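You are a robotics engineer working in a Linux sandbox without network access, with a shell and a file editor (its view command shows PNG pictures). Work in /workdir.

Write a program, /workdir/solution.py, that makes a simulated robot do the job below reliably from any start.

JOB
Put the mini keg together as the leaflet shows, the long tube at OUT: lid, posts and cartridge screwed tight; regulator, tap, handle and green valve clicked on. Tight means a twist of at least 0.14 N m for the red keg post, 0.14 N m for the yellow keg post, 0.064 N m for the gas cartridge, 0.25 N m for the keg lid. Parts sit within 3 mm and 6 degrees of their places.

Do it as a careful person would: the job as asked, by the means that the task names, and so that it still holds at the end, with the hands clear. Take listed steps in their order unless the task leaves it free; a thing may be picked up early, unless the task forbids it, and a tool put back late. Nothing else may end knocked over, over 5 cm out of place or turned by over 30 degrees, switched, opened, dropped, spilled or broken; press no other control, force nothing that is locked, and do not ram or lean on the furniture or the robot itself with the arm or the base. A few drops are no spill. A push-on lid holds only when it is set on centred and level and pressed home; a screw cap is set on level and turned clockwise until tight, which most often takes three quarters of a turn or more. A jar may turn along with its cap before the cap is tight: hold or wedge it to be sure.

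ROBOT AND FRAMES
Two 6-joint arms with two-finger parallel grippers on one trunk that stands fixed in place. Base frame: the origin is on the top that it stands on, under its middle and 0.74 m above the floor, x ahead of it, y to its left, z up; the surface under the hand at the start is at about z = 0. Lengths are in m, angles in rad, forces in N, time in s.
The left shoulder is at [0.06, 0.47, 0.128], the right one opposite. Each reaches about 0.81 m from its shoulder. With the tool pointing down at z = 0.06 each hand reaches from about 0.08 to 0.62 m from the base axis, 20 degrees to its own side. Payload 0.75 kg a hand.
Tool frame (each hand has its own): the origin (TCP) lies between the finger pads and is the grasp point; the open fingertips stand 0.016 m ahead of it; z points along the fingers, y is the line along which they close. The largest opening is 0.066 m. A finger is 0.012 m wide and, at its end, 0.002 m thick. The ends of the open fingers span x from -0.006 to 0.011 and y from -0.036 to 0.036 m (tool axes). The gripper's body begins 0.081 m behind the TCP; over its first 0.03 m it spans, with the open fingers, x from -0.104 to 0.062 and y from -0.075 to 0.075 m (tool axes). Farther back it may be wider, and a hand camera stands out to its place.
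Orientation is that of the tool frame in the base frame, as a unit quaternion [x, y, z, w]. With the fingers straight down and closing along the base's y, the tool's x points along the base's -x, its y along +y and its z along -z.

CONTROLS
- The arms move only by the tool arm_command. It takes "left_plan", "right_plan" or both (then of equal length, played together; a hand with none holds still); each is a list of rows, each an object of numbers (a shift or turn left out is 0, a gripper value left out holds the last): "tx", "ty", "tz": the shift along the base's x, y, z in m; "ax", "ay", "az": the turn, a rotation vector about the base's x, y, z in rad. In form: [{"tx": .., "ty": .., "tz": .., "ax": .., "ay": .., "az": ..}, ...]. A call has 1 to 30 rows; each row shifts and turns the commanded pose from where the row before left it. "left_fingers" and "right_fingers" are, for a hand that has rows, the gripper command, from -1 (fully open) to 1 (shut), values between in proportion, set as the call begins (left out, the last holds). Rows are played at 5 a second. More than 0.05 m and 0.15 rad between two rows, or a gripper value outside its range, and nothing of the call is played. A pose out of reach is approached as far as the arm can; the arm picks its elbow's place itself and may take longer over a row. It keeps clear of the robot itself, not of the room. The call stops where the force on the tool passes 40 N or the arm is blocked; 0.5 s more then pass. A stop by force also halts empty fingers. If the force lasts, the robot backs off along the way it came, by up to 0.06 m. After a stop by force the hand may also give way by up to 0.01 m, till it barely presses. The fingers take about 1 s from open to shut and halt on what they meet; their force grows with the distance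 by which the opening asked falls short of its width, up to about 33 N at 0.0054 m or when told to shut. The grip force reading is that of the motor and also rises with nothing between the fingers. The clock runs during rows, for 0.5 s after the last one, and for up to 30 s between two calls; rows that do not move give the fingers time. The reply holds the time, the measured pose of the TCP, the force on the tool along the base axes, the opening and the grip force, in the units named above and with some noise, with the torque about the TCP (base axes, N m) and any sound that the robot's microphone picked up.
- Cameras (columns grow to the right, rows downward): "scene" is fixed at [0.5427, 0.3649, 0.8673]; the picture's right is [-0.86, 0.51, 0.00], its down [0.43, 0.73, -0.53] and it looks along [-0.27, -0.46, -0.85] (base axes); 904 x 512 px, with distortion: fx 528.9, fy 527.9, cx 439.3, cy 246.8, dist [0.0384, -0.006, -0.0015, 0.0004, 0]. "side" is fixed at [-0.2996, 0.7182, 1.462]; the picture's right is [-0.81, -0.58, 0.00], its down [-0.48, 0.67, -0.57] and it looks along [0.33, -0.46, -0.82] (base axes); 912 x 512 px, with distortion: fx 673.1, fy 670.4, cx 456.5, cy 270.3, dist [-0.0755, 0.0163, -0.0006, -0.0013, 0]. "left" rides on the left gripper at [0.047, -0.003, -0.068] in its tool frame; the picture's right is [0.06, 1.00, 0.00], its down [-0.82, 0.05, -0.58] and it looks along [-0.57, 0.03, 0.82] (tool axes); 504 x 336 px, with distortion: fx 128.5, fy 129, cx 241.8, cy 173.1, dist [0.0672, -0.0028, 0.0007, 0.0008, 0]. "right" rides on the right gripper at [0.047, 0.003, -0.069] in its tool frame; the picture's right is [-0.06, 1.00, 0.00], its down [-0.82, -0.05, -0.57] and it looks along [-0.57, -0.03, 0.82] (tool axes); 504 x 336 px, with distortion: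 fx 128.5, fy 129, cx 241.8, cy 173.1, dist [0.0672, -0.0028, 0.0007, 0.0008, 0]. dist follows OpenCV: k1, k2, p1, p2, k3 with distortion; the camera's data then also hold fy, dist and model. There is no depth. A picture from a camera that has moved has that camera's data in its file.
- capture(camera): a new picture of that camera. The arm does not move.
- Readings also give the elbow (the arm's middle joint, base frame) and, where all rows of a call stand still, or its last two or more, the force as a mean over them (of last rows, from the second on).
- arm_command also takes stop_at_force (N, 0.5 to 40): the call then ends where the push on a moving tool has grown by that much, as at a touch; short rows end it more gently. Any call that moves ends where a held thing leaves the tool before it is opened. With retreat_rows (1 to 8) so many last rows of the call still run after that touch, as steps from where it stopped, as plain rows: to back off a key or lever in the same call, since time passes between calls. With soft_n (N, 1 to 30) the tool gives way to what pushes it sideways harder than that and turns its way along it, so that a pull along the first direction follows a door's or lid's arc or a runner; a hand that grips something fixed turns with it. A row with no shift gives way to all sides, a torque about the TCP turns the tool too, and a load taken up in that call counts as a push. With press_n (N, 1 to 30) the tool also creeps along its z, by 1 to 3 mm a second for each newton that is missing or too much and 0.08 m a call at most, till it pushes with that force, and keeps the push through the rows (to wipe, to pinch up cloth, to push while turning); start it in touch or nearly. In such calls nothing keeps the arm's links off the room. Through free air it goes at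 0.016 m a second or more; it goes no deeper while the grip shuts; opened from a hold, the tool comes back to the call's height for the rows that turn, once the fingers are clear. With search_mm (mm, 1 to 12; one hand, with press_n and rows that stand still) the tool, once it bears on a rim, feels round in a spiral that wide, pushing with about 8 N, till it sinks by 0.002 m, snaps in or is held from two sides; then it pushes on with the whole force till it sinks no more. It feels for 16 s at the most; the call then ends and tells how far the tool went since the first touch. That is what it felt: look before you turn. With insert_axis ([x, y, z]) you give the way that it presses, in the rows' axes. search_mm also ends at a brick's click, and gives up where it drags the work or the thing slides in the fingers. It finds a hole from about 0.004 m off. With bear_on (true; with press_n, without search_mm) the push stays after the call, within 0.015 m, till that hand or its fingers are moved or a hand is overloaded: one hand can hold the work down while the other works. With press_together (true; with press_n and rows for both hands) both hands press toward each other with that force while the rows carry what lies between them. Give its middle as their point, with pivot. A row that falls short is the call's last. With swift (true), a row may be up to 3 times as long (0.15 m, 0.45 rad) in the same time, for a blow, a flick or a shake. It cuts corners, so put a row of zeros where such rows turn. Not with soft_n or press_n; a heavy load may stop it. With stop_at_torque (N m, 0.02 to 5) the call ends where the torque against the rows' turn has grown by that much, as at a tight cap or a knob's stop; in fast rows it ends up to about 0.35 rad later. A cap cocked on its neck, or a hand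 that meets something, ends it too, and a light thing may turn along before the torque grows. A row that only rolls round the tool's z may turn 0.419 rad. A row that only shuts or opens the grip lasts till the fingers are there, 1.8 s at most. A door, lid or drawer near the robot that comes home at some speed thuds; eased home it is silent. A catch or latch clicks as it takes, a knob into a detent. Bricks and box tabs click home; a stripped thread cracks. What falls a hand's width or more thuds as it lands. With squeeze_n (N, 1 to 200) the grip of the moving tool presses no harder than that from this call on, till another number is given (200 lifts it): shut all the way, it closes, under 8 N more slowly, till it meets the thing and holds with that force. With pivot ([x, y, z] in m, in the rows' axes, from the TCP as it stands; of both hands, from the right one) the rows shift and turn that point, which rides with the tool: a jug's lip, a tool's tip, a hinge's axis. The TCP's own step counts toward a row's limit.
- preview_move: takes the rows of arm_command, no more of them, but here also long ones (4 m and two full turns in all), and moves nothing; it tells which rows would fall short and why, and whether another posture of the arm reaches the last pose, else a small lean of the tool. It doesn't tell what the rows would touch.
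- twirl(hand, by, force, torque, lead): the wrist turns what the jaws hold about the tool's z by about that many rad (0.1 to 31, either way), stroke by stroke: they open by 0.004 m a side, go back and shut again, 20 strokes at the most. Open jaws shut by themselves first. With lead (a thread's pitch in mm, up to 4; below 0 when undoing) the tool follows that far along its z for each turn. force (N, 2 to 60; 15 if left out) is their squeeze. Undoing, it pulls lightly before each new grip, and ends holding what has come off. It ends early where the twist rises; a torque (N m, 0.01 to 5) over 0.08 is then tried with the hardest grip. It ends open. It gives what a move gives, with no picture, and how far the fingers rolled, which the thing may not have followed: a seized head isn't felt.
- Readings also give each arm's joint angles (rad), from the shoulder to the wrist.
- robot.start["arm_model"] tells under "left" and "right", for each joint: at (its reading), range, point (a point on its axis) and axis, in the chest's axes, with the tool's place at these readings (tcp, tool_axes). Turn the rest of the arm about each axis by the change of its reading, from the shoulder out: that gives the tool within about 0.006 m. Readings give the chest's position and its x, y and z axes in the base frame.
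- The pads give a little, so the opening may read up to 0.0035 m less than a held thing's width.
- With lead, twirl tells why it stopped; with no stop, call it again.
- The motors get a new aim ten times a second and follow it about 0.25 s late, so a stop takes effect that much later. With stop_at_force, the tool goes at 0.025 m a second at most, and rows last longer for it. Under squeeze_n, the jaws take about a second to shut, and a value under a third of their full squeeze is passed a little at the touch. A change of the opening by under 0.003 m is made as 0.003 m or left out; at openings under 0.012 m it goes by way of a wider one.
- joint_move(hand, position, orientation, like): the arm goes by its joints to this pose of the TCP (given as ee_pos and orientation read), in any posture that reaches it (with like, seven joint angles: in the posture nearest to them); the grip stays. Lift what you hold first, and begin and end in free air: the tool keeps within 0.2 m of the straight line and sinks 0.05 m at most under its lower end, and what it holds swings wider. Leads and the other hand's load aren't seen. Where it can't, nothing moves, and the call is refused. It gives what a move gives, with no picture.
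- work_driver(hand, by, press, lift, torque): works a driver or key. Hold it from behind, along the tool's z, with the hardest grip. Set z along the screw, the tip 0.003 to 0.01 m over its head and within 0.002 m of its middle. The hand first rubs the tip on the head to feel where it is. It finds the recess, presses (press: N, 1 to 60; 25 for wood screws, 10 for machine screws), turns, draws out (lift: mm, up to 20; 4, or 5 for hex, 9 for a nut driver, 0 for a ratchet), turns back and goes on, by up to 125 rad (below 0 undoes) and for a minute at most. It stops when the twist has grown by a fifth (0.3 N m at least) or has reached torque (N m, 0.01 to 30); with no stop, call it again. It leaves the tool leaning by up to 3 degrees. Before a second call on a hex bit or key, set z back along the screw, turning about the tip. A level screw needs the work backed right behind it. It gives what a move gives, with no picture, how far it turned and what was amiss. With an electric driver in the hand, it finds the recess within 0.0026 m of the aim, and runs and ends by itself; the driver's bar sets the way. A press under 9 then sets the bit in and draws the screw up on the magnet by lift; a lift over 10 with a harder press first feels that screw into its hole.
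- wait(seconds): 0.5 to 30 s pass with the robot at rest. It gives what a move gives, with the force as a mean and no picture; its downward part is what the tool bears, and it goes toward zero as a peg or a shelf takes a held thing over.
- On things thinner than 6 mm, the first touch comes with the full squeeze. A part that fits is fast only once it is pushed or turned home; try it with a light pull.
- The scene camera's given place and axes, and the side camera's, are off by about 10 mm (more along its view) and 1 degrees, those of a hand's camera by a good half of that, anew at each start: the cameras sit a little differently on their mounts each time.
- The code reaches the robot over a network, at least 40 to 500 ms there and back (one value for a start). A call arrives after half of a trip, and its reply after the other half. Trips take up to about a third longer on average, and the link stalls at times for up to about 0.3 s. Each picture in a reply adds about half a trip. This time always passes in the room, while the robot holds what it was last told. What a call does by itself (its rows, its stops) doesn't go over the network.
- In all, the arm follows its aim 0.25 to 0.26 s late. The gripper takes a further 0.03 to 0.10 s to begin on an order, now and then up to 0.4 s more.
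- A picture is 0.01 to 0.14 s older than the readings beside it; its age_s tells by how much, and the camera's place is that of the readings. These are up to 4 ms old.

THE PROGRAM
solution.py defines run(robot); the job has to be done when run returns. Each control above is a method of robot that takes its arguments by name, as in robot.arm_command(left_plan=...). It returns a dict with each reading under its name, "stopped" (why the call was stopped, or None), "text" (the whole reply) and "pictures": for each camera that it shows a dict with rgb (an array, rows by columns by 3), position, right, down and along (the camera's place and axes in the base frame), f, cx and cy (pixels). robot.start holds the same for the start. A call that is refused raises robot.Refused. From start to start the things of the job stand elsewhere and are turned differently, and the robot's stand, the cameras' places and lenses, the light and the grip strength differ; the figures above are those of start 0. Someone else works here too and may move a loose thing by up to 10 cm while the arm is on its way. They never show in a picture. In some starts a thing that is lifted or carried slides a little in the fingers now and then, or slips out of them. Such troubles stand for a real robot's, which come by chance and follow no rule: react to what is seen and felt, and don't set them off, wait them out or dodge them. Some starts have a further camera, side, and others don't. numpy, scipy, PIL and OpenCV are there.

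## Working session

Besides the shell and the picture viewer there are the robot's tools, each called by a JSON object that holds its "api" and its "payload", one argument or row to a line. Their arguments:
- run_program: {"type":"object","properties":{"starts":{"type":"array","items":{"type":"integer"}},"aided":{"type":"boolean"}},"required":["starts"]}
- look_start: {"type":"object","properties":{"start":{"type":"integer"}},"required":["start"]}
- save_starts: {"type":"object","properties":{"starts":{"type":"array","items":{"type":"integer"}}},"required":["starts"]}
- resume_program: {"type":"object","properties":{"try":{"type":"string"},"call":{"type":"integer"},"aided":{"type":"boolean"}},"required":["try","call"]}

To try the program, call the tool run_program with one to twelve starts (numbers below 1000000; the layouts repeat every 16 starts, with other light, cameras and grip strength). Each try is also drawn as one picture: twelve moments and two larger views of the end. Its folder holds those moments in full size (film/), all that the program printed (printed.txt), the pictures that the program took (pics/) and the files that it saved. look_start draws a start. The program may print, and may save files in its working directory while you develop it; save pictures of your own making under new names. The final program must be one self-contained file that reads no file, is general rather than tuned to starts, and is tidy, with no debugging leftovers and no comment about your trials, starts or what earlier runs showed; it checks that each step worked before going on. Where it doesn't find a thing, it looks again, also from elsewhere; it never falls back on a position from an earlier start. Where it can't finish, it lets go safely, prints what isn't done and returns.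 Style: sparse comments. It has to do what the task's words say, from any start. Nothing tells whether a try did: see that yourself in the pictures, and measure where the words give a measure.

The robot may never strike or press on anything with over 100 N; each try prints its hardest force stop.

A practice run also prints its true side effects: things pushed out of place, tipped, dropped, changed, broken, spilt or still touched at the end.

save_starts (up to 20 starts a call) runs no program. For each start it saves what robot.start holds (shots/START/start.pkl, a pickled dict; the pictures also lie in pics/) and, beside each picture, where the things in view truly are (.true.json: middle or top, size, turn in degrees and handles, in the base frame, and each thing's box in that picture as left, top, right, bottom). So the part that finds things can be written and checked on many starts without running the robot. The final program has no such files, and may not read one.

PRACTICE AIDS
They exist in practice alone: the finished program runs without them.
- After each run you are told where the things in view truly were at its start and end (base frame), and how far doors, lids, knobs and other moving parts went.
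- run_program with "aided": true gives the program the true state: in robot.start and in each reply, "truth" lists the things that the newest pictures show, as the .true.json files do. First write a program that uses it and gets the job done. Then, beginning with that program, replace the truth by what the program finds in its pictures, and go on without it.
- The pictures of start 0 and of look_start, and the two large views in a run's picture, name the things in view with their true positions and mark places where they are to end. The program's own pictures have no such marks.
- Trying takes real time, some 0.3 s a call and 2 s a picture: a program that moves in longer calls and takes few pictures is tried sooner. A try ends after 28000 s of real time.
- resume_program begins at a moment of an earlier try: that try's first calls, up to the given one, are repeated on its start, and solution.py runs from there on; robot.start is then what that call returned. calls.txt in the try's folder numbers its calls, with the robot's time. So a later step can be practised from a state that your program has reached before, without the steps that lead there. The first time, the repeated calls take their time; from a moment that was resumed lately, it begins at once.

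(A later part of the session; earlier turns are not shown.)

```bash
cd /workdir; ls -R runs/003_start1 | head -60; cut -c1-900 runs/003_start1/printed.txt; cat runs/003_start1/calls.txt
```

```text
runs/003_start1:
calls.txt
film
film.png
pics
printed.txt
solution.py

runs/003_start1/film:
00_0s.png
01_0s.png
02_2s.png
03_2s.png
04_2s.png
05_2s.png
06_9s.png
07_9s.png
08_9s.png
09_9s.png
10_9s.png
11_9s.png

runs/003_start1/pics:
000_left.json
000_left.png
000_right.json
000_right.png
000_scene.json
000_scene.png
000_side.json
000_side.png
002_right.json
002_right.png
003_scene.json
003_scene.png
008_right.json
008_right.png
/workdir/runs/003_start1 3.13.15 (main, Aug  5 2026, 12:25:43) [GCC 15.3.0] 2 True
['Refused', 'start']
[{"name": "mini keg", "centre": [0.416, -0.153, 0.063], "size": [0.176, 0.176, 0.126], "yaw": -97.0, "tilt": 0, "foot_top_z": [0.0, 0.126]}, {"name": "short dip tube", "centre": [0.435, 0.191, 0.018], "size": [0.014, 0.014, 0.036], "yaw": 60.0, "tilt": 0, "foot_top_z": [0.0, 0.036]}, {"name": "long dip tube", "centre": [0.456, 0.121, 0.057], "size": [0.014, 0.014, 0.106], "yaw": -88.0, "tilt": 0, "foot_top_z": [0.004, 0.11]}, {"name": "poppet valve", "centre": [0.391, 0.016, 0.013], "size": [0.01, 0.01, 0.025], "yaw": 36.0, "tilt": 0, "foot_top_z": [0.0, 0.025]}, {"name": "poppet valve", "centre": [0.236, -0.015, 0.013], "size": [0.01, 0.01, 0.025], "yaw": -91.0, "tilt": 0, "foot_top_z": [0.0, 0.025]}, {"name": "lid gasket", "centre": [0.25, -0.453, 0.003], "size": [0.054, 0.054, 0.006], "yaw": 2.0, "tilt": 0, "foot_top_z": [0.0, 0.006]}, {"name": "keg lid", "centre": [0.427, -0.377, 0.0
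T 0.6643538475036621 ['stopped', 'text', 'clock', 'left_ee_pos', 'left_orientation', 'left_wrist_force', 'left_torque', 'left_opening', 'left_grasp_force', 'left_joint angles', 'left_elbow', 'right_ee_pos', 'right_orientation', 'right_wrist_force', 'right_torque', 'right_opening', 'right_grasp_force', 'right_joint angles', 'right_elbow', "right joints allow a turn about the tool's z of", 'chest position', 'chest axes', 'truth', 'pictures'] []
clock: 1.2
left_ee_pos: [0.3967, 0.4697, 0.2639]
left_orientation: [0.002, 1.0, 0.002, -0.007]
left_wrist_force: [-1.9, 0.1, -1.1]
left_torque: [-0.01, -0.13, -0.04]
left_opening: 0.066
left_grasp_force: 0.0
left_joint angles: [0.003, -0.061, 0.0, 1.524, -0.003, 1.693, -0.002]
left_elbow: [0.1011, 0.47, 0.4311]
right_ee_pos: [0.3067, -0.4122, 0.2097]
right_orientation: [-0.001, 1.0, -0.004, -0.007]
right_wrist_force: [3.0, 0.7, 1.5]
right_torque: [-0.04, 0.13, 0.04]
right_opening: 0.066
right_grasp_force: 0.1
right_joint angles: [0.234, -0.335, 0.0, 1.977, -0.003, 1.517, 0.23]
right_elbow: [0.0179, -0.4799, 0.4309]
right joints allow a turn about the tool's z of: [2.793, -3.142]
chest position: [0.0002, 0.0001, 0.1281]
chest axes: [[1.0, 0.0, 0.0], [0.0, 1.0, 0.0], [0.0, 0.0, 1.0]]
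T 0.37420034408569336 ['stopped', 'text', 'taken', 'truth', 'pictures'] ['right']
taken
T 0.6810834407806396 ['stopped', 'text', 'taken', 'truth', 'pictures'] ['scene']
taken
T 0.7829909324645996 ['stopped', 'text', 'clock', 'left_ee_pos', 'left_orientation', 'left_wrist_force', 'left_mean force', 'left_torque', 'left_opening', 'left_grasp_force', 'left_joint angles', 'left_elbow', 'right_ee_pos', 'right_orientation', 'right_wrist_force', 'right_mean force', 'right_torque', 'right_opening', 'right_grasp_force', 'right_joint angles', 'right_elbow', 'chest position', 'chest axes', 'truth', 'pictures'] []
clock: 3.2
left_ee_pos: [0.3967, 0.4697, 0.2639]
left_orientation: [0.002, 1.0, 0.001, -0.007]
left_wrist_force: [-1.0, -0.1, -0.8]
left_mean force: [-1.24, 0.01, -0.89]
left_torque: [0.01, -0.11, 0.02]
left_opening: 0.066
left_grasp_force: 0.1
left_joint angles: [0.003, -0.061, 0.0, 1.524, -0.003, 1.693, -0.002]
left_elbow: [0.1011, 0.47, 0.4311]
right_ee_pos: [0.3065, -0.4123, 0.2091]
right_orientation: [-0.001, 1.0, -0.004, -0.007]
right_wrist_force: [3.3, -0.3, 2.1]
right_mean force: [2.97, 0.47, 2.09]
right_torque: [-0.02, 0.11, -0.01]
right_opening: 0.066
right_grasp_force: 0.0
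right_joint angles: [0.234, -0.337, 0.0, 1.981, -0.003, 1.513, 0.23]
right_elbow: [0.0179, -0.4799, 0.4309]
chest position: [0.0002, 0.0001, 0.1281]
chest axes: [[1.0, 0.0, 0.0], [0.0, 1.0, 0.0], [0.0, 0.0, 1.0]]
T 0.12696218490600586 {'stopped': None, 'text': 'right hand would fall short: row 1 (row 1: the arm is stretched; short by 0.214 m and 0.0 rad; no clear posture reaches the last pose from here)', 'right hand would fall short': 'row 1 (row 1: the arm is stretched; short by 0.214 m and 0.0 rad; no clear posture reaches the last pose from here)', 'truth': [{'name': 'mini keg', 'centre': [0.416, -0.153, 0.063], 'size': [0.176, 0.176, 0.126], 'yaw': -97.0, 'tilt': 0, 'foot_top_z': [0.0, 0.126]}, {'name': 'short dip tube', 'centre': [0.435, 0.191, 0.018], 'size': [0.014, 0.014, 0.036], 'yaw': 60.0, 'tilt': 0, 'foot_top_z': [0.0, 0.036]}, {'name': 'long dip tube', 'centre': [0.456, 0.121, 0.057], 'size': [0.014, 0.014, 0.106], 'yaw': -88.0, 'tilt': 0, 'foot_top_z': [0.004, 0.11]}, {'name': 'poppet valve', 'centre': [0.391, 0.016, 0.013], 'size': [0.01, 0.01, 0.025], 'yaw': 36.0, 'tilt': 0, 'foo
T 2.7162110805511475 ['stopped', 'text', 'clock', 'left_ee_pos', 'left_orientation', 'left_wrist_force', 'left_torque', 'left_opening', 'left_grasp_force', 'left_joint angles', 'left_elbow', 'right_ee_pos', 'right_orientation', 'right_wrist_force', 'right_torque', 'right_opening', 'right_grasp_force', 'right_joint angles', 'right_elbow', "right joints allow a turn about the tool's z of", 'chest position', 'chest axes', 'truth', 'pictures'] []
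clock: 9.0
left_ee_pos: [0.3967, 0.4697, 0.264]
left_orientation: [0.002, 1.0, 0.001, -0.007]
left_wrist_force: [-1.7, -1.0, -0.5]
left_torque: [0.01, -0.07, 0.02]
left_opening: 0.066
left_grasp_force: 0.1
left_joint angles: [0.003, -0.061, 0.0, 1.522, -0.002, 1.695, -0.002]
left_elbow: [0.1011, 0.47, 0.4311]
right_ee_pos: [0.3061, -0.4131, 0.0874]
right_orientation: [-0.003, 1.0, -0.002, -0.003]
right_wrist_force: [0.2, 0.2, 2.1]
right_torque: [-0.09, 0.13, 0.01]
right_opening: 0.033
right_grasp_force: 0.0
right_joint angles: [0.229, -0.223, 0.0, 2.304, -0.002, 1.066, 0.223]
right_elbow: [0.052, -0.4722, 0.434]
right joints allow a turn about the tool's z of: [2.793, -3.142]
chest position: [0.0002, 0.0001, 0.1281]
chest axes: [[1.0, 0.0, 0.0], [0.0, 1.0, 0.0], [0.0, 0.0, 1.0]]
[{"name": "mini keg", "centre": [0.416, -0.153, 0.063], "size": [0.176, 0.176, 0.126], "yaw": -97.0, "tilt": 0, "foot_top_z": [0.0, 0.126]}, {"name": "short dip tube", "centre": [0.435, 0.191, 0.018], "size": [0.014, 0.014, 0.036], "yaw": 60.0, "tilt": 0, "foot_top_z": [0.0, 0.036]}, {"name": "long dip tube", "centre": [0.456, 0.121, 0.057], "size": [0.014, 0.014, 0.106], "yaw": -88.0, "tilt": 0, "foot_top_z": [0.004, 0.11]}, {"name": "poppet valve", "centre": [0.391, 0.016, 0.013], "size": [0.01, 0.01, 0.025], "yaw": 36.0, "tilt": 0, "foot_top_z": [0.0, 0.025]}, {"name": "poppet valve", "centre": [0.236, -0.015, 0.013], "size": [0.01, 0.01, 0.025], "yaw": -91.0, "tilt": 0, "foot_top_z": [0.0, 0.025]}, {"name": "lid gasket", "centre": [0.25, -0.453, 0.003], "size": [0.054, 0.054, 0.006], "yaw": 2.0, "tilt": 0, "foot_top_z": [0.0, 0.006]}, {"name": "keg lid", "centre": [0.427, -0.377, 0.0
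1 1.2 s arm_command
2 1.3 s capture
3 1.5 s capture
4 3.2 s wait
5 3.4 s preview_move
6 9.0 s arm_command
7 9.1 s capture
```

View /workdir/runs/003_start1/film.png

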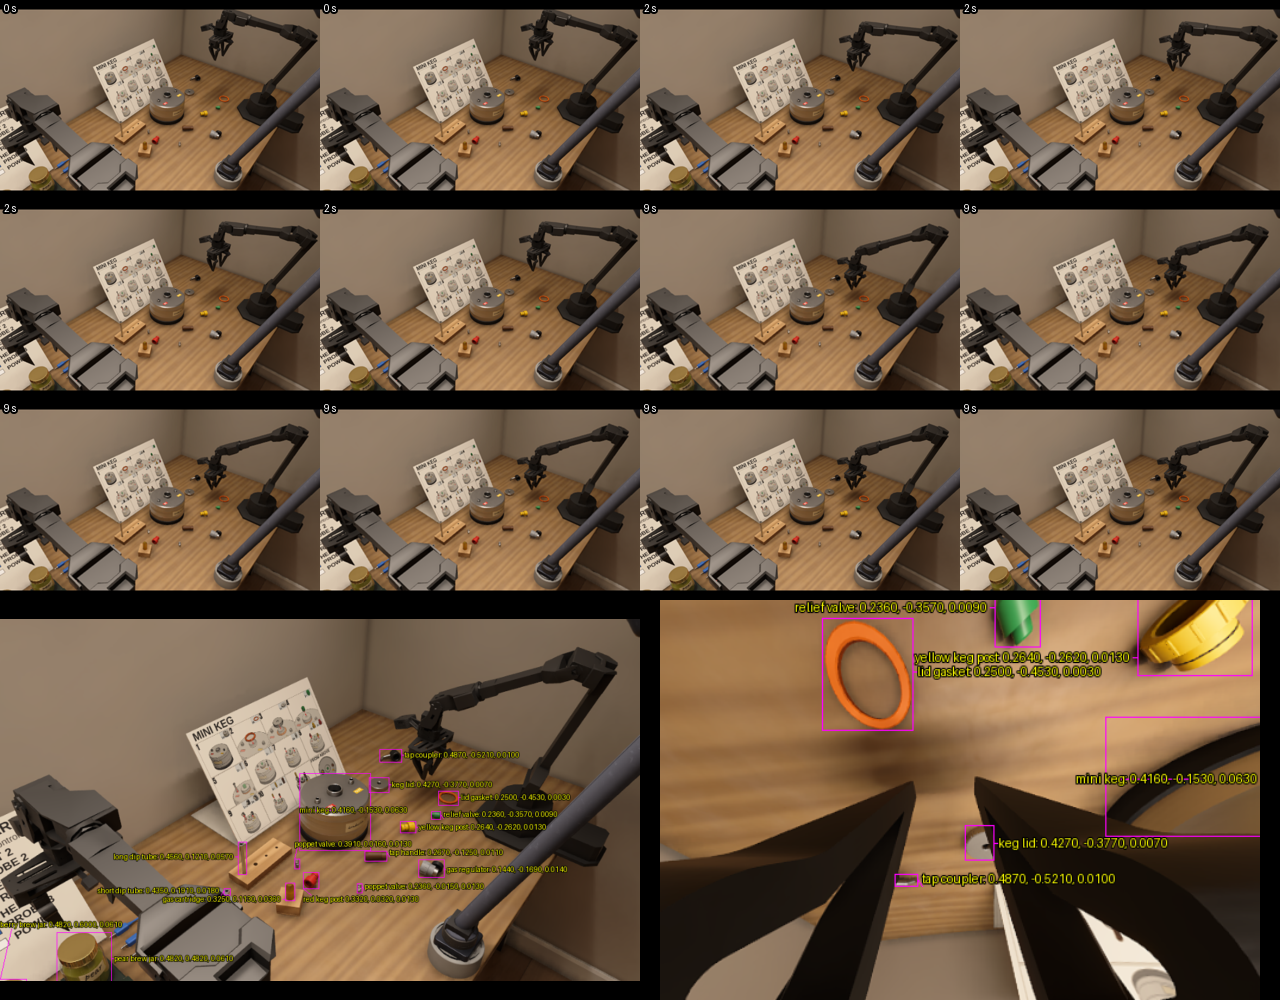

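```bash
mkdir -p /workdir/dev && cd /workdir && cat > dev/base.py <<'E'
import numpy as np, pickle, os, time, cv2
from scipy.spatial.transform import Rotation as Rot
np.set_printoptions(precision=4, suppress=True, linewidth=160)
def rv(v): return cv2.Rodrigues(np.asarray(v,float))[0]
def vr(R): return Rot.from_matrix(R).as_rotvec()
def unit(v): v=np.asarray(v,float); return v/np.linalg.norm(v)
DOWN=np.diag([-1.,1,-1])
def toolR(yaw,tilt=0.):
    """yaw about vertical; tilt>0: the hand leans to the camera's side"""
    return rv([0,0,yaw])@rv([0,-tilt,0])@DOWN
IDX=[0,1,3,4,5,6]
class Kin:
    def __init__(s,start,side):
        m=start['arm_model'][side]; C=np.array(start['chest axes']).T; c=np.array(start['chest position'])
        s.q0=np.array(m['at'])[IDX]; s.lim=np.array(m['range'])[IDX]
        s.pt=np.array(m['point'])[IDX]+[0,0,0.128]; s.ax=np.array([unit(m['axis'][i]) for i in IDX])
        s.T0=np.eye(4); s.T0[:3,3]=np.array(m['tcp'])+[0,0,0.128]; s.T0[:3,:3]=Rot.from_matrix(np.array(m['tool_axes']).T).as_matrix()
    def fk(s,q):
        T=np.eye(4)
        for i in range(6):
            R=rv(s.ax[i]*(q[i]-s.q0[i])); A=np.eye(4); A[:3,:3]=R; A[:3,3]=s.pt[i]-R@s.pt[i]; T=T@A
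        return T@s.T0
class Rig:
    def __init__(s,robot):
        s.r=robot; s.last=dict(robot.start); s.log=[]; s.n=0; os.makedirs('my',exist_ok=True)
        s.kin={h:Kin(robot.start,h) for h in ('left','right')} if 'arm_model' in robot.start else None
    def call(s,name,**k):
        t=time.time(); r=getattr(s.r,name)(**k); s.n+=1
        if 'clock' in r: s.last=r
        s.log.append(dict(n=s.n,name=name,args=k,dt=time.time()-t,r={a:b for a,b in r.items() if a!='pictures'}))
        return r
    def pose(s,h): return np.array(s.last[h+'_ee_pos']),Rot.from_quat(s.last[h+'_orientation']).as_matrix()
    def q(s,h): return np.array(s.last[h+'_joint angles'])[IDX]
    def step(s,h,d,w=(0,0,0),n=None,tail=0,fingers=None,**k):
        d=np.array(d,float); w=np.array(w,float)
        if n is None: n=int(max(1,np.ceil(np.linalg.norm(d)/.04),np.ceil(np.linalg.norm(w)/.14)))
        rows=[dict(zip(('tx','ty','tz','ax','ay','az'),map(float,np.r_[d,w]/n)))]*n+[{'tx':0.}]*tail
        if fingers is not None: k[h+'_fingers']=fingers
        return s.call('arm_command',**{h+'_plan':rows},**k)
    def go(s,h,p,R,it=1,**k):
        for i in range(it):
            p0,R0=s.pose(h); r=s.step(h,np.array(p)-p0,vr(R@R0.T),**k)
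            if r['stopped']: print('stopped',r['stopped']); break
        return r
    def shot(s,cam,tag=''):
        r=s.call('capture',camera=cam); p=dict(r['pictures'][cam])
        p['cam']=cam; p['tag']=tag; p['state']={a:b for a,b in s.last.items() if a not in('pictures','truth','text')}; p['truth']=r.get('truth')
        name=f'my/{s.n:04d}_{cam}_{tag}'
        cv2.imwrite(name+'.png',p['rgb'][...,::-1]); pickle.dump({a:b for a,b in p.items() if a!='rgb'},open(name+'.pkl','wb'))
        return p
    def save(s): pickle.dump(s.log,open('log.pkl','wb'))
def load(name):
    name=name[:-4] if name[-4]=='.' else name
    p=pickle.load(open(name+'.pkl','rb')); p['rgb']=cv2.imread(name+'.png')[...,::-1].copy(); p['name']=name; return p
def thing(truth,name): return [t for t in truth if t['name']==name]
def montage(ims,cols,out,scale=1):
    ims=[cv2.resize(i,None,fx=scale,fy=scale,interpolation=cv2.INTER_CUBIC if scale>1 else cv2.INTER_AREA) for i in ims]
    h=max(i.shape[0] for i in ims); w=max(i.shape[1] for i in ims)
    M=np.zeros((h*((len(ims)+cols-1)//cols),w*cols,3),np.uint8)
    for k,i in enumerate(ims): M[k//cols*h:k//cols*h+i.shape[0],k%cols*w:k%cols*w+i.shape[1]]=i
    cv2.imwrite(out,M[...,::-1])
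E
cat > solution.py <<'E'
import sys; sys.path.insert(0,'/workdir/dev')
from base import *
def run(robot):
    g=Rig(robot); h='right'
    def show(t): 
        p,R=g.pose(h); print(t,p*1000,np.degrees(vr(R@DOWN.T)).round(2),g.last[h+'_wrist_force'],g.q(h))
    show('start')
    g.go(h,[0.40,-0.2,0.2],DOWN); show('go 400 -200 200')
    for i in range(3): g.step(h,[0,0,0]); show('zero')
    for ax in range(3):
        for d in [1,1,1,1,-1,-1,-1,-1,-1,-1,1,1]:
            v=np.zeros(3); v[ax]=d*.001; p0=g.pose(h)[0]; g.step(h,v); print(ax,d,(g.pose(h)[0]-p0)*1000,g.last[h+'_wrist_force'])
    for i in range(5): g.go(h,[0.42,-0.16,0.18],DOWN); show('go 420 -160 180')
    K=np.array([0.416,-0.153,0.11])
    k=0
    for dx,dy,z,yaw,tilt in [(0,0,.16,0,0),(.04,0,.16,0,0),(.04,0,.2,0,0),(.0,0,.25,0,0),(.04,0,.16,.8,0),(0,.04,.16,1.57,0),(0,.04,.2,1.57,0),(0,0,.16,2.3,0),(0,0,.16,1.57,0),(0,0,.16,0,0),(0,-.04,.16,-1.2,0),(0,0,.17,0,.5),(-0.05,0,.16,0,.7),(-0.07,0,.14,0,.75),(-0.07,0,.2,0,0)]:
        g.go(h,[K[0]+dx,K[1]+dy,z],toolR(yaw,tilt),it=2); g.shot(h,'keg'); show('keg')
    g.save()
E
```

```text
(no output)
```

{"api": "run_program", "payload": {
  "starts": [1]
}}

```text
start 1: the program ran to its end; ended at 78 s after 90 calls; force stops 0; side effects: none; picture: runs/004_start1/film.png
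truly, at the start (base frame, m): mini keg middle [0.416, -0.153, 0.063], turned -97.0 degrees; short dip tube middle [0.435, 0.191, 0.018], turned 60.0 degrees; long dip tube middle [0.456, 0.121, 0.057], turned -88.0 degrees; poppet valve middle [0.391, 0.016, 0.013], turned 36.0 degrees; poppet valve middle [0.236, -0.015, 0.013], turned -91.0 degrees; lid gasket middle [0.25, -0.453, 0.003], turned 2.0 degrees; keg lid middle [0.427, -0.377, 0.007], turned -68.0 degrees; relief valve middle [0.236, -0.357, 0.009], turned 27.0 degrees; red keg post middle [0.332, 0.032, 0.013], turned -79.0 degrees; yellow keg post middle [0.264, -0.262, 0.013], turned 52.0 degrees; gas regulator middle [0.144, -0.169, 0.014], turned 154.0 degrees; tap coupler middle [0.487, -0.521, 0.01], turned 20.0 degrees; tap handle middle [0.267, -0.125, 0.011], turned -136.0 degrees; gas cartridge middle [0.325, 0.113, 0.036], turned -60.0 degrees; pear brew jar middle [0.482, 0.482, 0.061], turned -90.0 degrees; berry brew jar middle [0.482, 0.6, 0.061], turned -90.0 degrees
truly, at the end (base frame, m): mini keg middle [0.416, -0.153, 0.063], turned -97.0 degrees; short dip tube middle [0.435, 0.191, 0.018], turned 60.0 degrees; long dip tube middle [0.456, 0.121, 0.057], turned -88.0 degrees; poppet valve middle [0.391, 0.016, 0.013], turned 36.0 degrees; poppet valve middle [0.236, -0.015, 0.013], turned -91.0 degrees; lid gasket middle [0.25, -0.453, 0.003], turned 2.0 degrees; keg lid middle [0.427, -0.377, 0.007], turned -68.0 degrees; relief valve middle [0.236, -0.357, 0.009], turned 27.0 degrees; red keg post middle [0.332, 0.032, 0.013], turned -79.0 degrees; yellow keg post middle [0.264, -0.262, 0.013], turned 52.0 degrees; gas regulator middle [0.144, -0.169, 0.014], turned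 154.0 degrees; tap coupler middle [0.487, -0.521, 0.01], turned 20.0 degrees; tap handle middle [0.267, -0.125, 0.011], turned -136.0 degrees; gas cartridge middle [0.325, 0.113, 0.036], turned -60.0 degrees; pear brew jar middle [0.482, 0.482, 0.061], turned -90.0 degrees; berry brew jar middle [0.482, 0.6, 0.061], turned -90.0 degrees
 -2.1]
2 -1 [0.  0.1 0.2] [0.2, 0.2, -1.0]
2 -1 [0. 0. 0.] [1.7, 2.7, 0.0]
2 -1 [0.3 0.1 0. ] [2.3, 3.3, 1.0]
2 -1 [ 0.5  0.4 -0.2] [3.3, 2.6, 1.6]
2 -1 [ 0.4  0.4 -0.1] [2.7, 1.9, 2.1]
2 -1 [-0.1 -0.1 -0.4] [1.1, 1.2, 1.0]
2 1 [ 0.   0.2 -0.2] [0.5, 0.1, -0.1]
2 1 [0. 0. 0.] [-1.3, -0.3, -1.3]
go 420 -160 180 [ 419.  -164.3  181.5] [-0.46  0.   -0.11] [-4.9, -4.4, -2.5] [ 0.707  0.403  1.166 -0.005  1.578  0.709]
go 420 -160 180 [ 420.4 -160.6  180. ] [-0.11  0.11 -0.23] [-5.2, -4.2, -2.1] [0.709 0.415 1.152 0.002 1.578 0.712]
go 420 -160 180 [ 420.3 -159.5  180.1] [0.34 0.23 0.  ] [-4.0, -3.3, -1.1] [0.709 0.415 1.152 0.007 1.574 0.709]
go 420 -160 180 [ 421.1 -158.5  180. ] [ 0.46 -0.23  0.11] [0.9, 1.1, 1.5] [0.71  0.415 1.15  0.003 1.569 0.707]
go 420 -160 180 [ 420.2 -158.7  179.7] [ 0.   -0.23  0.11] [-1.3, -0.5, -0.8] [ 0.714  0.415  1.152 -0.002  1.573  0.71 ]
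keg [ 416.3 -153.6  158.8] [-0.11  0.    0.11] [1.6, -0.2, 2.1] [ 0.728  0.424  1.21  -0.002  1.51   0.724]
keg [ 455.6 -150.2  158.7] [-0.11  0.    0.23] [-6.6, -4.0, -2.9] [ 0.681  0.557  0.99  -0.002  1.597  0.675]
keg [ 457.9 -151.8  197.8] [0.34 0.11 0.  ] [3.6, 3.7, 2.8] [0.672 0.578 0.824 0.005 1.74  0.672]
keg [ 416.5 -154.3  254.9] [ 0.46 -0.34 -0.11] [7.4, 7.5, 4.7] [0.724 0.457 0.831 0.003 1.845 0.726]
keg [ 455.3 -154.7  154.5] [ 0.    1.18 45.9 ] [-6.5, -4.2, -2.6] [ 0.67   0.557  1.004  0.005  1.599 -0.131]
keg [ 417.6 -114.   158.8] [ 0.13  0.13 89.68] [4.2, 3.2, -0.7] [ 0.782  0.539  1.021  0.002  1.585 -0.785]
keg [ 414.7 -113.3  207.7] [ 0.13 -0.76 90.32] [-1.9, -1.4, -0.1] [ 0.787  0.541  0.853  0.     1.737 -0.789]
keg [ 415.1 -151.9  158.7] [  0.    -0.43 131.99] [6.6, 5.1, 2.0] [ 0.73   0.419  1.216  0.002  1.501 -1.574]
keg [ 415.3 -154.4  164.2] [-0.51  0.   89.84] [-2.1, -2.3, -0.6] [ 0.73   0.417  1.203 -0.009  1.524 -0.838]
keg [ 415.1 -149.4  156.4] [-0.69  0.23  0.  ] [4.2, 3.8, 1.9] [ 0.738  0.438  1.192 -0.007  1.522  0.737]
keg [ 415.1 -193.   160.8] [  0.    -0.24 -68.9 ] [6.3, 4.8, 1.7] [ 0.663  0.325  1.356 -0.003  1.461  1.866]
keg [ 416.3 -153.8  169.7] [  0.   -28.71   0.35] [4.1, 6.2, 0.3] [ 0.881  0.195  1.597 -0.438  1.056  1.037]
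keg [ 365.4 -153.2  161. ] [  0.   -40.49   0.35] [2.3, 3.8, -0.3] [ 1.063  0.079  1.868 -0.763  0.96   1.433]
keg [ 347.4 -153.9  141.8] [  0.12 -43.43  -0.35] [1.8, 3.1, -0.2] [ 1.127  0.077  1.962 -0.876  0.941  1.614]
keg [ 345.5 -151.6  199.3] [ 0.11  0.23 -0.11] [-3.8, -4.3, -2.8] [0.838 0.236 1.356 0.003 1.55  0.838]
```

```bash
cd /workdir; head -42 runs/004_start1/printed.txt; python3 -c "
import sys,glob; sys.path.insert(0,'dev')
from base import *
ims=[load(f)['rgb'] for f in sorted(glob.glob('runs/004_start1/my/*.png'))]
montage([ims[i] for i in (0,1,2,5,6,10,11,12,13)],3,'tmp/a.png',1.25)"
```

```text
start [ 305.6 -412.9  269.4] [-0.34  0.69  0.11] [-0.9, 0.1, 0.3] [ 0.23  -0.335  1.778 -0.002  1.712  0.227]
go 400 -200 200 [ 398.5 -200.4  195.9] [-0.57  0.23  0.  ] [-4.5, -3.4, -2.4] [ 0.675  0.26   1.333 -0.005  1.559  0.674]
zero [ 399.1 -199.7  195.9] [-0.46  0.23  0.  ] [-4.1, -4.0, -2.2] [ 0.675  0.262  1.33  -0.005  1.559  0.674]
zero [ 399.2 -199.6  196. ] [-0.46  0.23  0.  ] [-3.8, -4.0, -1.6] [ 0.675  0.264  1.33  -0.005  1.559  0.674]
zero [ 399.3 -199.5  196.1] [-0.46  0.11  0.  ] [-3.8, -2.6, -1.0] [ 0.675  0.264  1.328 -0.005  1.559  0.674]
0 1 [0.1 0.  0.1] [-2.0, -1.7, -0.2]
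0 1 [ 0.6 -0.4  0.1] [-4.2, -3.8, -2.1]
0 1 [ 0.8 -1.1 -0.1] [-4.3, -3.4, -1.7]
0 1 [ 0.8  0.  -0.8] [-4.8, -2.9, -2.1]
0 -1 [0.1 0.1 0.2] [-2.5, -1.7, -0.7]
0 -1 [0. 0. 0.] [-2.3, -2.3, -1.1]
0 -1 [0.1 0.  0. ] [-0.2, 0.7, -0.2]
0 -1 [-0.1  0.   0. ] [2.6, 1.7, 1.0]
0 -1 [-0.6 -0.1 -1. ] [3.9, 3.3, 2.0]
0 -1 [-0.7  0.1 -0.8] [4.3, 3.2, 3.1]
0 1 [-0.1 -0.1  0. ] [3.4, 2.3, 1.7]
0 1 [0. 0. 0.] [1.4, 0.6, -0.3]
1 1 [0.  0.  0.1] [1.0, 0.5, 0.5]
1 1 [-0.5  0.6 -0.1] [-0.8, -1.0, -1.4]
1 1 [-0.2  0.9  0.5] [-3.5, -2.2, -2.7]
1 1 [0.1 1.  1.6] [-4.4, -3.5, -3.3]
1 -1 [0.1 0.4 0.4] [-2.4, -2.0, -2.1]
1 -1 [0.  0.  0.1] [-0.2, -1.2, -0.3]
1 -1 [0. 0. 0.] [2.3, 1.3, 0.9]
1 -1 [ 0.   0.  -0.1] [1.2, 1.5, 1.0]
1 -1 [ 0.4 -0.6  0. ] [1.4, 1.5, 0.2]
1 -1 [-0.2 -1.4 -1.8] [3.5, 2.9, 1.7]
1 1 [ 0.   0.  -0.1] [2.8, 2.7, 2.2]
1 1 [ 0.  -0.1  0. ] [1.0, 0.2, -0.3]
2 1 [0. 0. 0.] [-1.0, -0.8, -0.4]
2 1 [-0.3 -0.2  0.2] [-1.4, -0.9, -2.9]
2 1 [0.  0.  0.1] [-1.7, -0.5, -1.7]
2 1 [-0.5 -0.4  0.4] [-2.3, -1.6, -2.1]
2 -1 [0.  0.1 0.2] [0.2, 0.2, -1.0]
2 -1 [0. 0. 0.] [1.7, 2.7, 0.0]
2 -1 [0.3 0.1 0. ] [2.3, 3.3, 1.0]
2 -1 [ 0.5  0.4 -0.2] [3.3, 2.6, 1.6]
2 -1 [ 0.4  0.4 -0.1] [2.7, 1.9, 2.1]
2 -1 [-0.1 -0.1 -0.4] [1.1, 1.2, 1.0]
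2 1 [ 0.   0.2 -0.2] [0.5, 0.1, -0.1]
2 1 [0. 0. 0.] [-1.3, -0.3, -1.3]
go 420 -160 180 [ 419.  -164.3  181.5] [-0.46  0.   -0.11] [-4.9, -4.4, -2.5] [ 0.707  0.403  1.166 -0.005  1.578  0.709]
```

View /workdir/tmp/a.png

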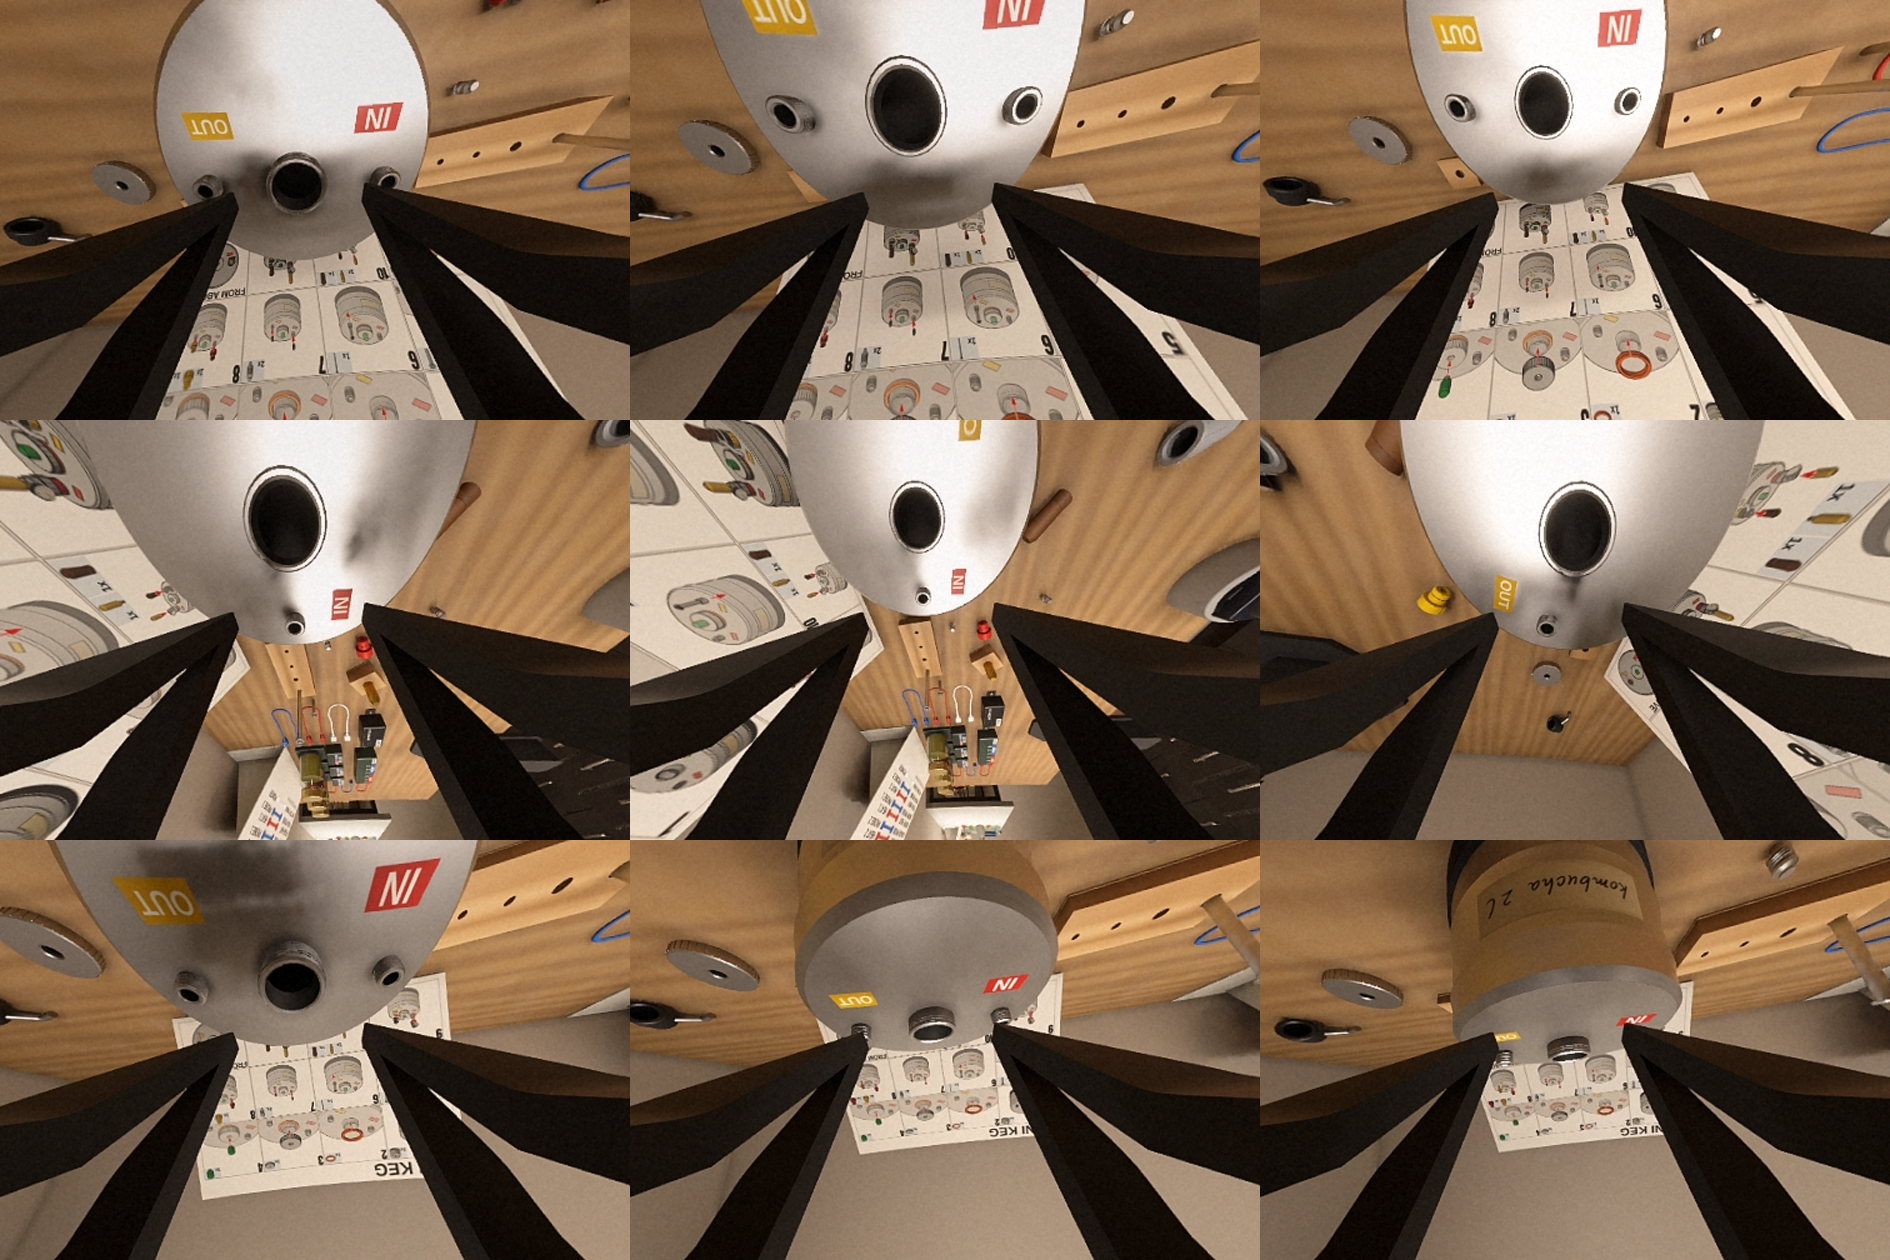

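```bash
cd /workdir && cat > solution.py <<'E'
import sys; sys.path.insert(0,'/workdir/dev')
from base import *
CAM=np.array([.047,0,-.068])
def run(robot):
    g=Rig(robot)
    def near(h,P,yaw,tag,back=.032,up=.036,tilt=.62):
        R=toolR(yaw,tilt); f=np.array([np.cos(yaw),np.sin(yaw),0])
        c=np.array(P)-f*back+[0,0,up]; p=c-R@CAM
        p[2]=max(p[2],.024)
        p0,R0=g.pose(h)
        g.go(h,[p0[0],p0[1],.2],R0); g.go(h,[p[0],p[1],.2],R); g.go(h,p+[0,0,.03],R); g.go(h,p,R,it=2); g.shot(h,tag)
    h='right'
    for yaw in (0,.9,-.9): near(h,[.487,-.521,.012],yaw,'tap',back=.04,up=.045)
    for yaw in (0,): near(h,[.427,-.377,.007],yaw,'lid',back=.04,up=.045)
    near(h,[.25,-.453,.003],0,'gasket',back=.04,up=.045,tilt=.5)
    for yaw in (.45,): near(h,[.236,-.357,.009],yaw,'valve')
    for yaw in (-.65,.9): near(h,[.264,-.262,.013],yaw,'yellow')
    for yaw in (.8,): near(h,[.267,-.125,.011],yaw,'handle',back=.04)
    for yaw in (1.1,.4): near(h,[.144,-.169,.014],yaw,'reg',back=.045,up=.045)
    p0,R0=g.pose(h); g.go(h,[p0[0],p0[1],.22],R0)
    for y,z in ((-.3,.17),(-.22,.17),(-.28,.24)):
        g.go(h,[.47,y,z],toolR(0,.7)); g.shot(h,'leaf')
    g.go(h,[.3,-.3,.25],toolR(0,0))
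    h='left'
    g.go(h,[.3,.3,.25],DOWN)
    for yaw in (0,): near(h,[.435,.191,.018],0.3,'short',back=.035,up=.04)
    for yaw in (-.3,): near(h,[.236,-.015,.013],-.9,'poppet',back=.028,up=.03)
    near(h,[.325,.113,.05],-.3,'cart',back=.045,up=.045)
    near(h,[.456,.121,.09],-.6,'long',back=.05,up=.05)
    p0,R0=g.pose(h); g.go(h,[p0[0],p0[1],.25],R0)
    g.go(h,[.25,.05,.28],toolR(-1.57,.95)); 
    for yaw in (0,1.57,-1.57):
        g.go('right',[.25,-.15,.17],toolR(yaw,0),fingers=-1 if yaw>=0 else 1,tail=6); g.shot(h,'hand')
    g.save()
E
```

```text
(no output)
```

{"api": "run_program", "payload": {
  "starts": [1]
}}

```text
start 1: the program ran to its end; ended at 131 s after 107 calls; force stops 0; side effects: none; picture: runs/005_start1/film.png
truly, at the start (base frame, m): mini keg middle [0.416, -0.153, 0.063], turned -97.0 degrees; short dip tube middle [0.435, 0.191, 0.018], turned 60.0 degrees; long dip tube middle [0.456, 0.121, 0.057], turned -88.0 degrees; poppet valve middle [0.391, 0.016, 0.013], turned 36.0 degrees; poppet valve middle [0.236, -0.015, 0.013], turned -91.0 degrees; lid gasket middle [0.25, -0.453, 0.003], turned 2.0 degrees; keg lid middle [0.427, -0.377, 0.007], turned -68.0 degrees; relief valve middle [0.236, -0.357, 0.009], turned 27.0 degrees; red keg post middle [0.332, 0.032, 0.013], turned -79.0 degrees; yellow keg post middle [0.264, -0.262, 0.013], turned 52.0 degrees; gas regulator middle [0.144, -0.169, 0.014], turned 154.0 degrees; tap coupler middle [0.487, -0.521, 0.01], turned 20.0 degrees; tap handle middle [0.267, -0.125, 0.011], turned -136.0 degrees; gas cartridge middle [0.325, 0.113, 0.036], turned -60.0 degrees; pear brew jar middle [0.482, 0.482, 0.061], turned -90.0 degrees; berry brew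 jar middle [0.482, 0.6, 0.061], turned -90.0 degrees
truly, at the end (base frame, m): mini keg middle [0.416, -0.153, 0.063], turned -97.0 degrees; short dip tube middle [0.435, 0.191, 0.018], turned 60.0 degrees; long dip tube middle [0.455, 0.121, 0.057], turned -90.0 degrees; poppet valve middle [0.391, 0.016, 0.013], turned 36.0 degrees; poppet valve middle [0.236, -0.015, 0.013], turned -91.0 degrees; lid gasket middle [0.25, -0.453, 0.003], turned 2.0 degrees; keg lid middle [0.427, -0.377, 0.007], turned -68.0 degrees; relief valve middle [0.236, -0.357, 0.009], turned 27.0 degrees; red keg post middle [0.332, 0.032, 0.013], turned -79.0 degrees; yellow keg post middle [0.264, -0.262, 0.013], turned 52.0 degrees; gas regulator middle [0.144, -0.169, 0.014], turned 154.0 degrees; tap coupler middle [0.487, -0.521, 0.01], turned 20.0 degrees; tap handle middle [0.267, -0.125, 0.011], turned -136.0 degrees; gas cartridge middle [0.325, 0.113, 0.036], turned -60.0 degrees; cartridge block middle [0.325, 0.113, 0.015], turned -60.0 degrees; tube block middle [0.457, 0.067, 0.011], turned -89.0 degrees
```

```bash
cd /workdir; python3 -c "
import sys,glob; sys.path.insert(0,'dev')
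from base import *
fs=sorted(glob.glob('runs/005_start1/my/*.png')); print([f.split('/')[-1] for f in fs])
ims=[load(f)['rgb'] for f in fs]
montage([i[:200,100:400] for i in ims[:11]+ims[14:18]],4,'tmp/a.png',1.6)
montage(ims[11:14]+ims[18:],3,'tmp/b.png',1.3)"
```

```text
['0006_right_tap.png', '0012_right_tap.png', '0018_right_tap.png', '0024_right_lid.png', '0030_right_gasket.png', '0036_right_valve.png', '0042_right_yellow.png', '0048_right_yellow.png', '0054_right_handle.png', '0060_right_reg.png', '0066_right_reg.png', '0069_right_leaf.png', '0071_right_leaf.png', '0073_right_leaf.png', '0081_left_short.png', '0087_left_poppet.png', '0093_left_cart.png', '0099_left_long.png', '0103_left_hand.png', '0105_left_hand.png', '0107_left_hand.png']
```

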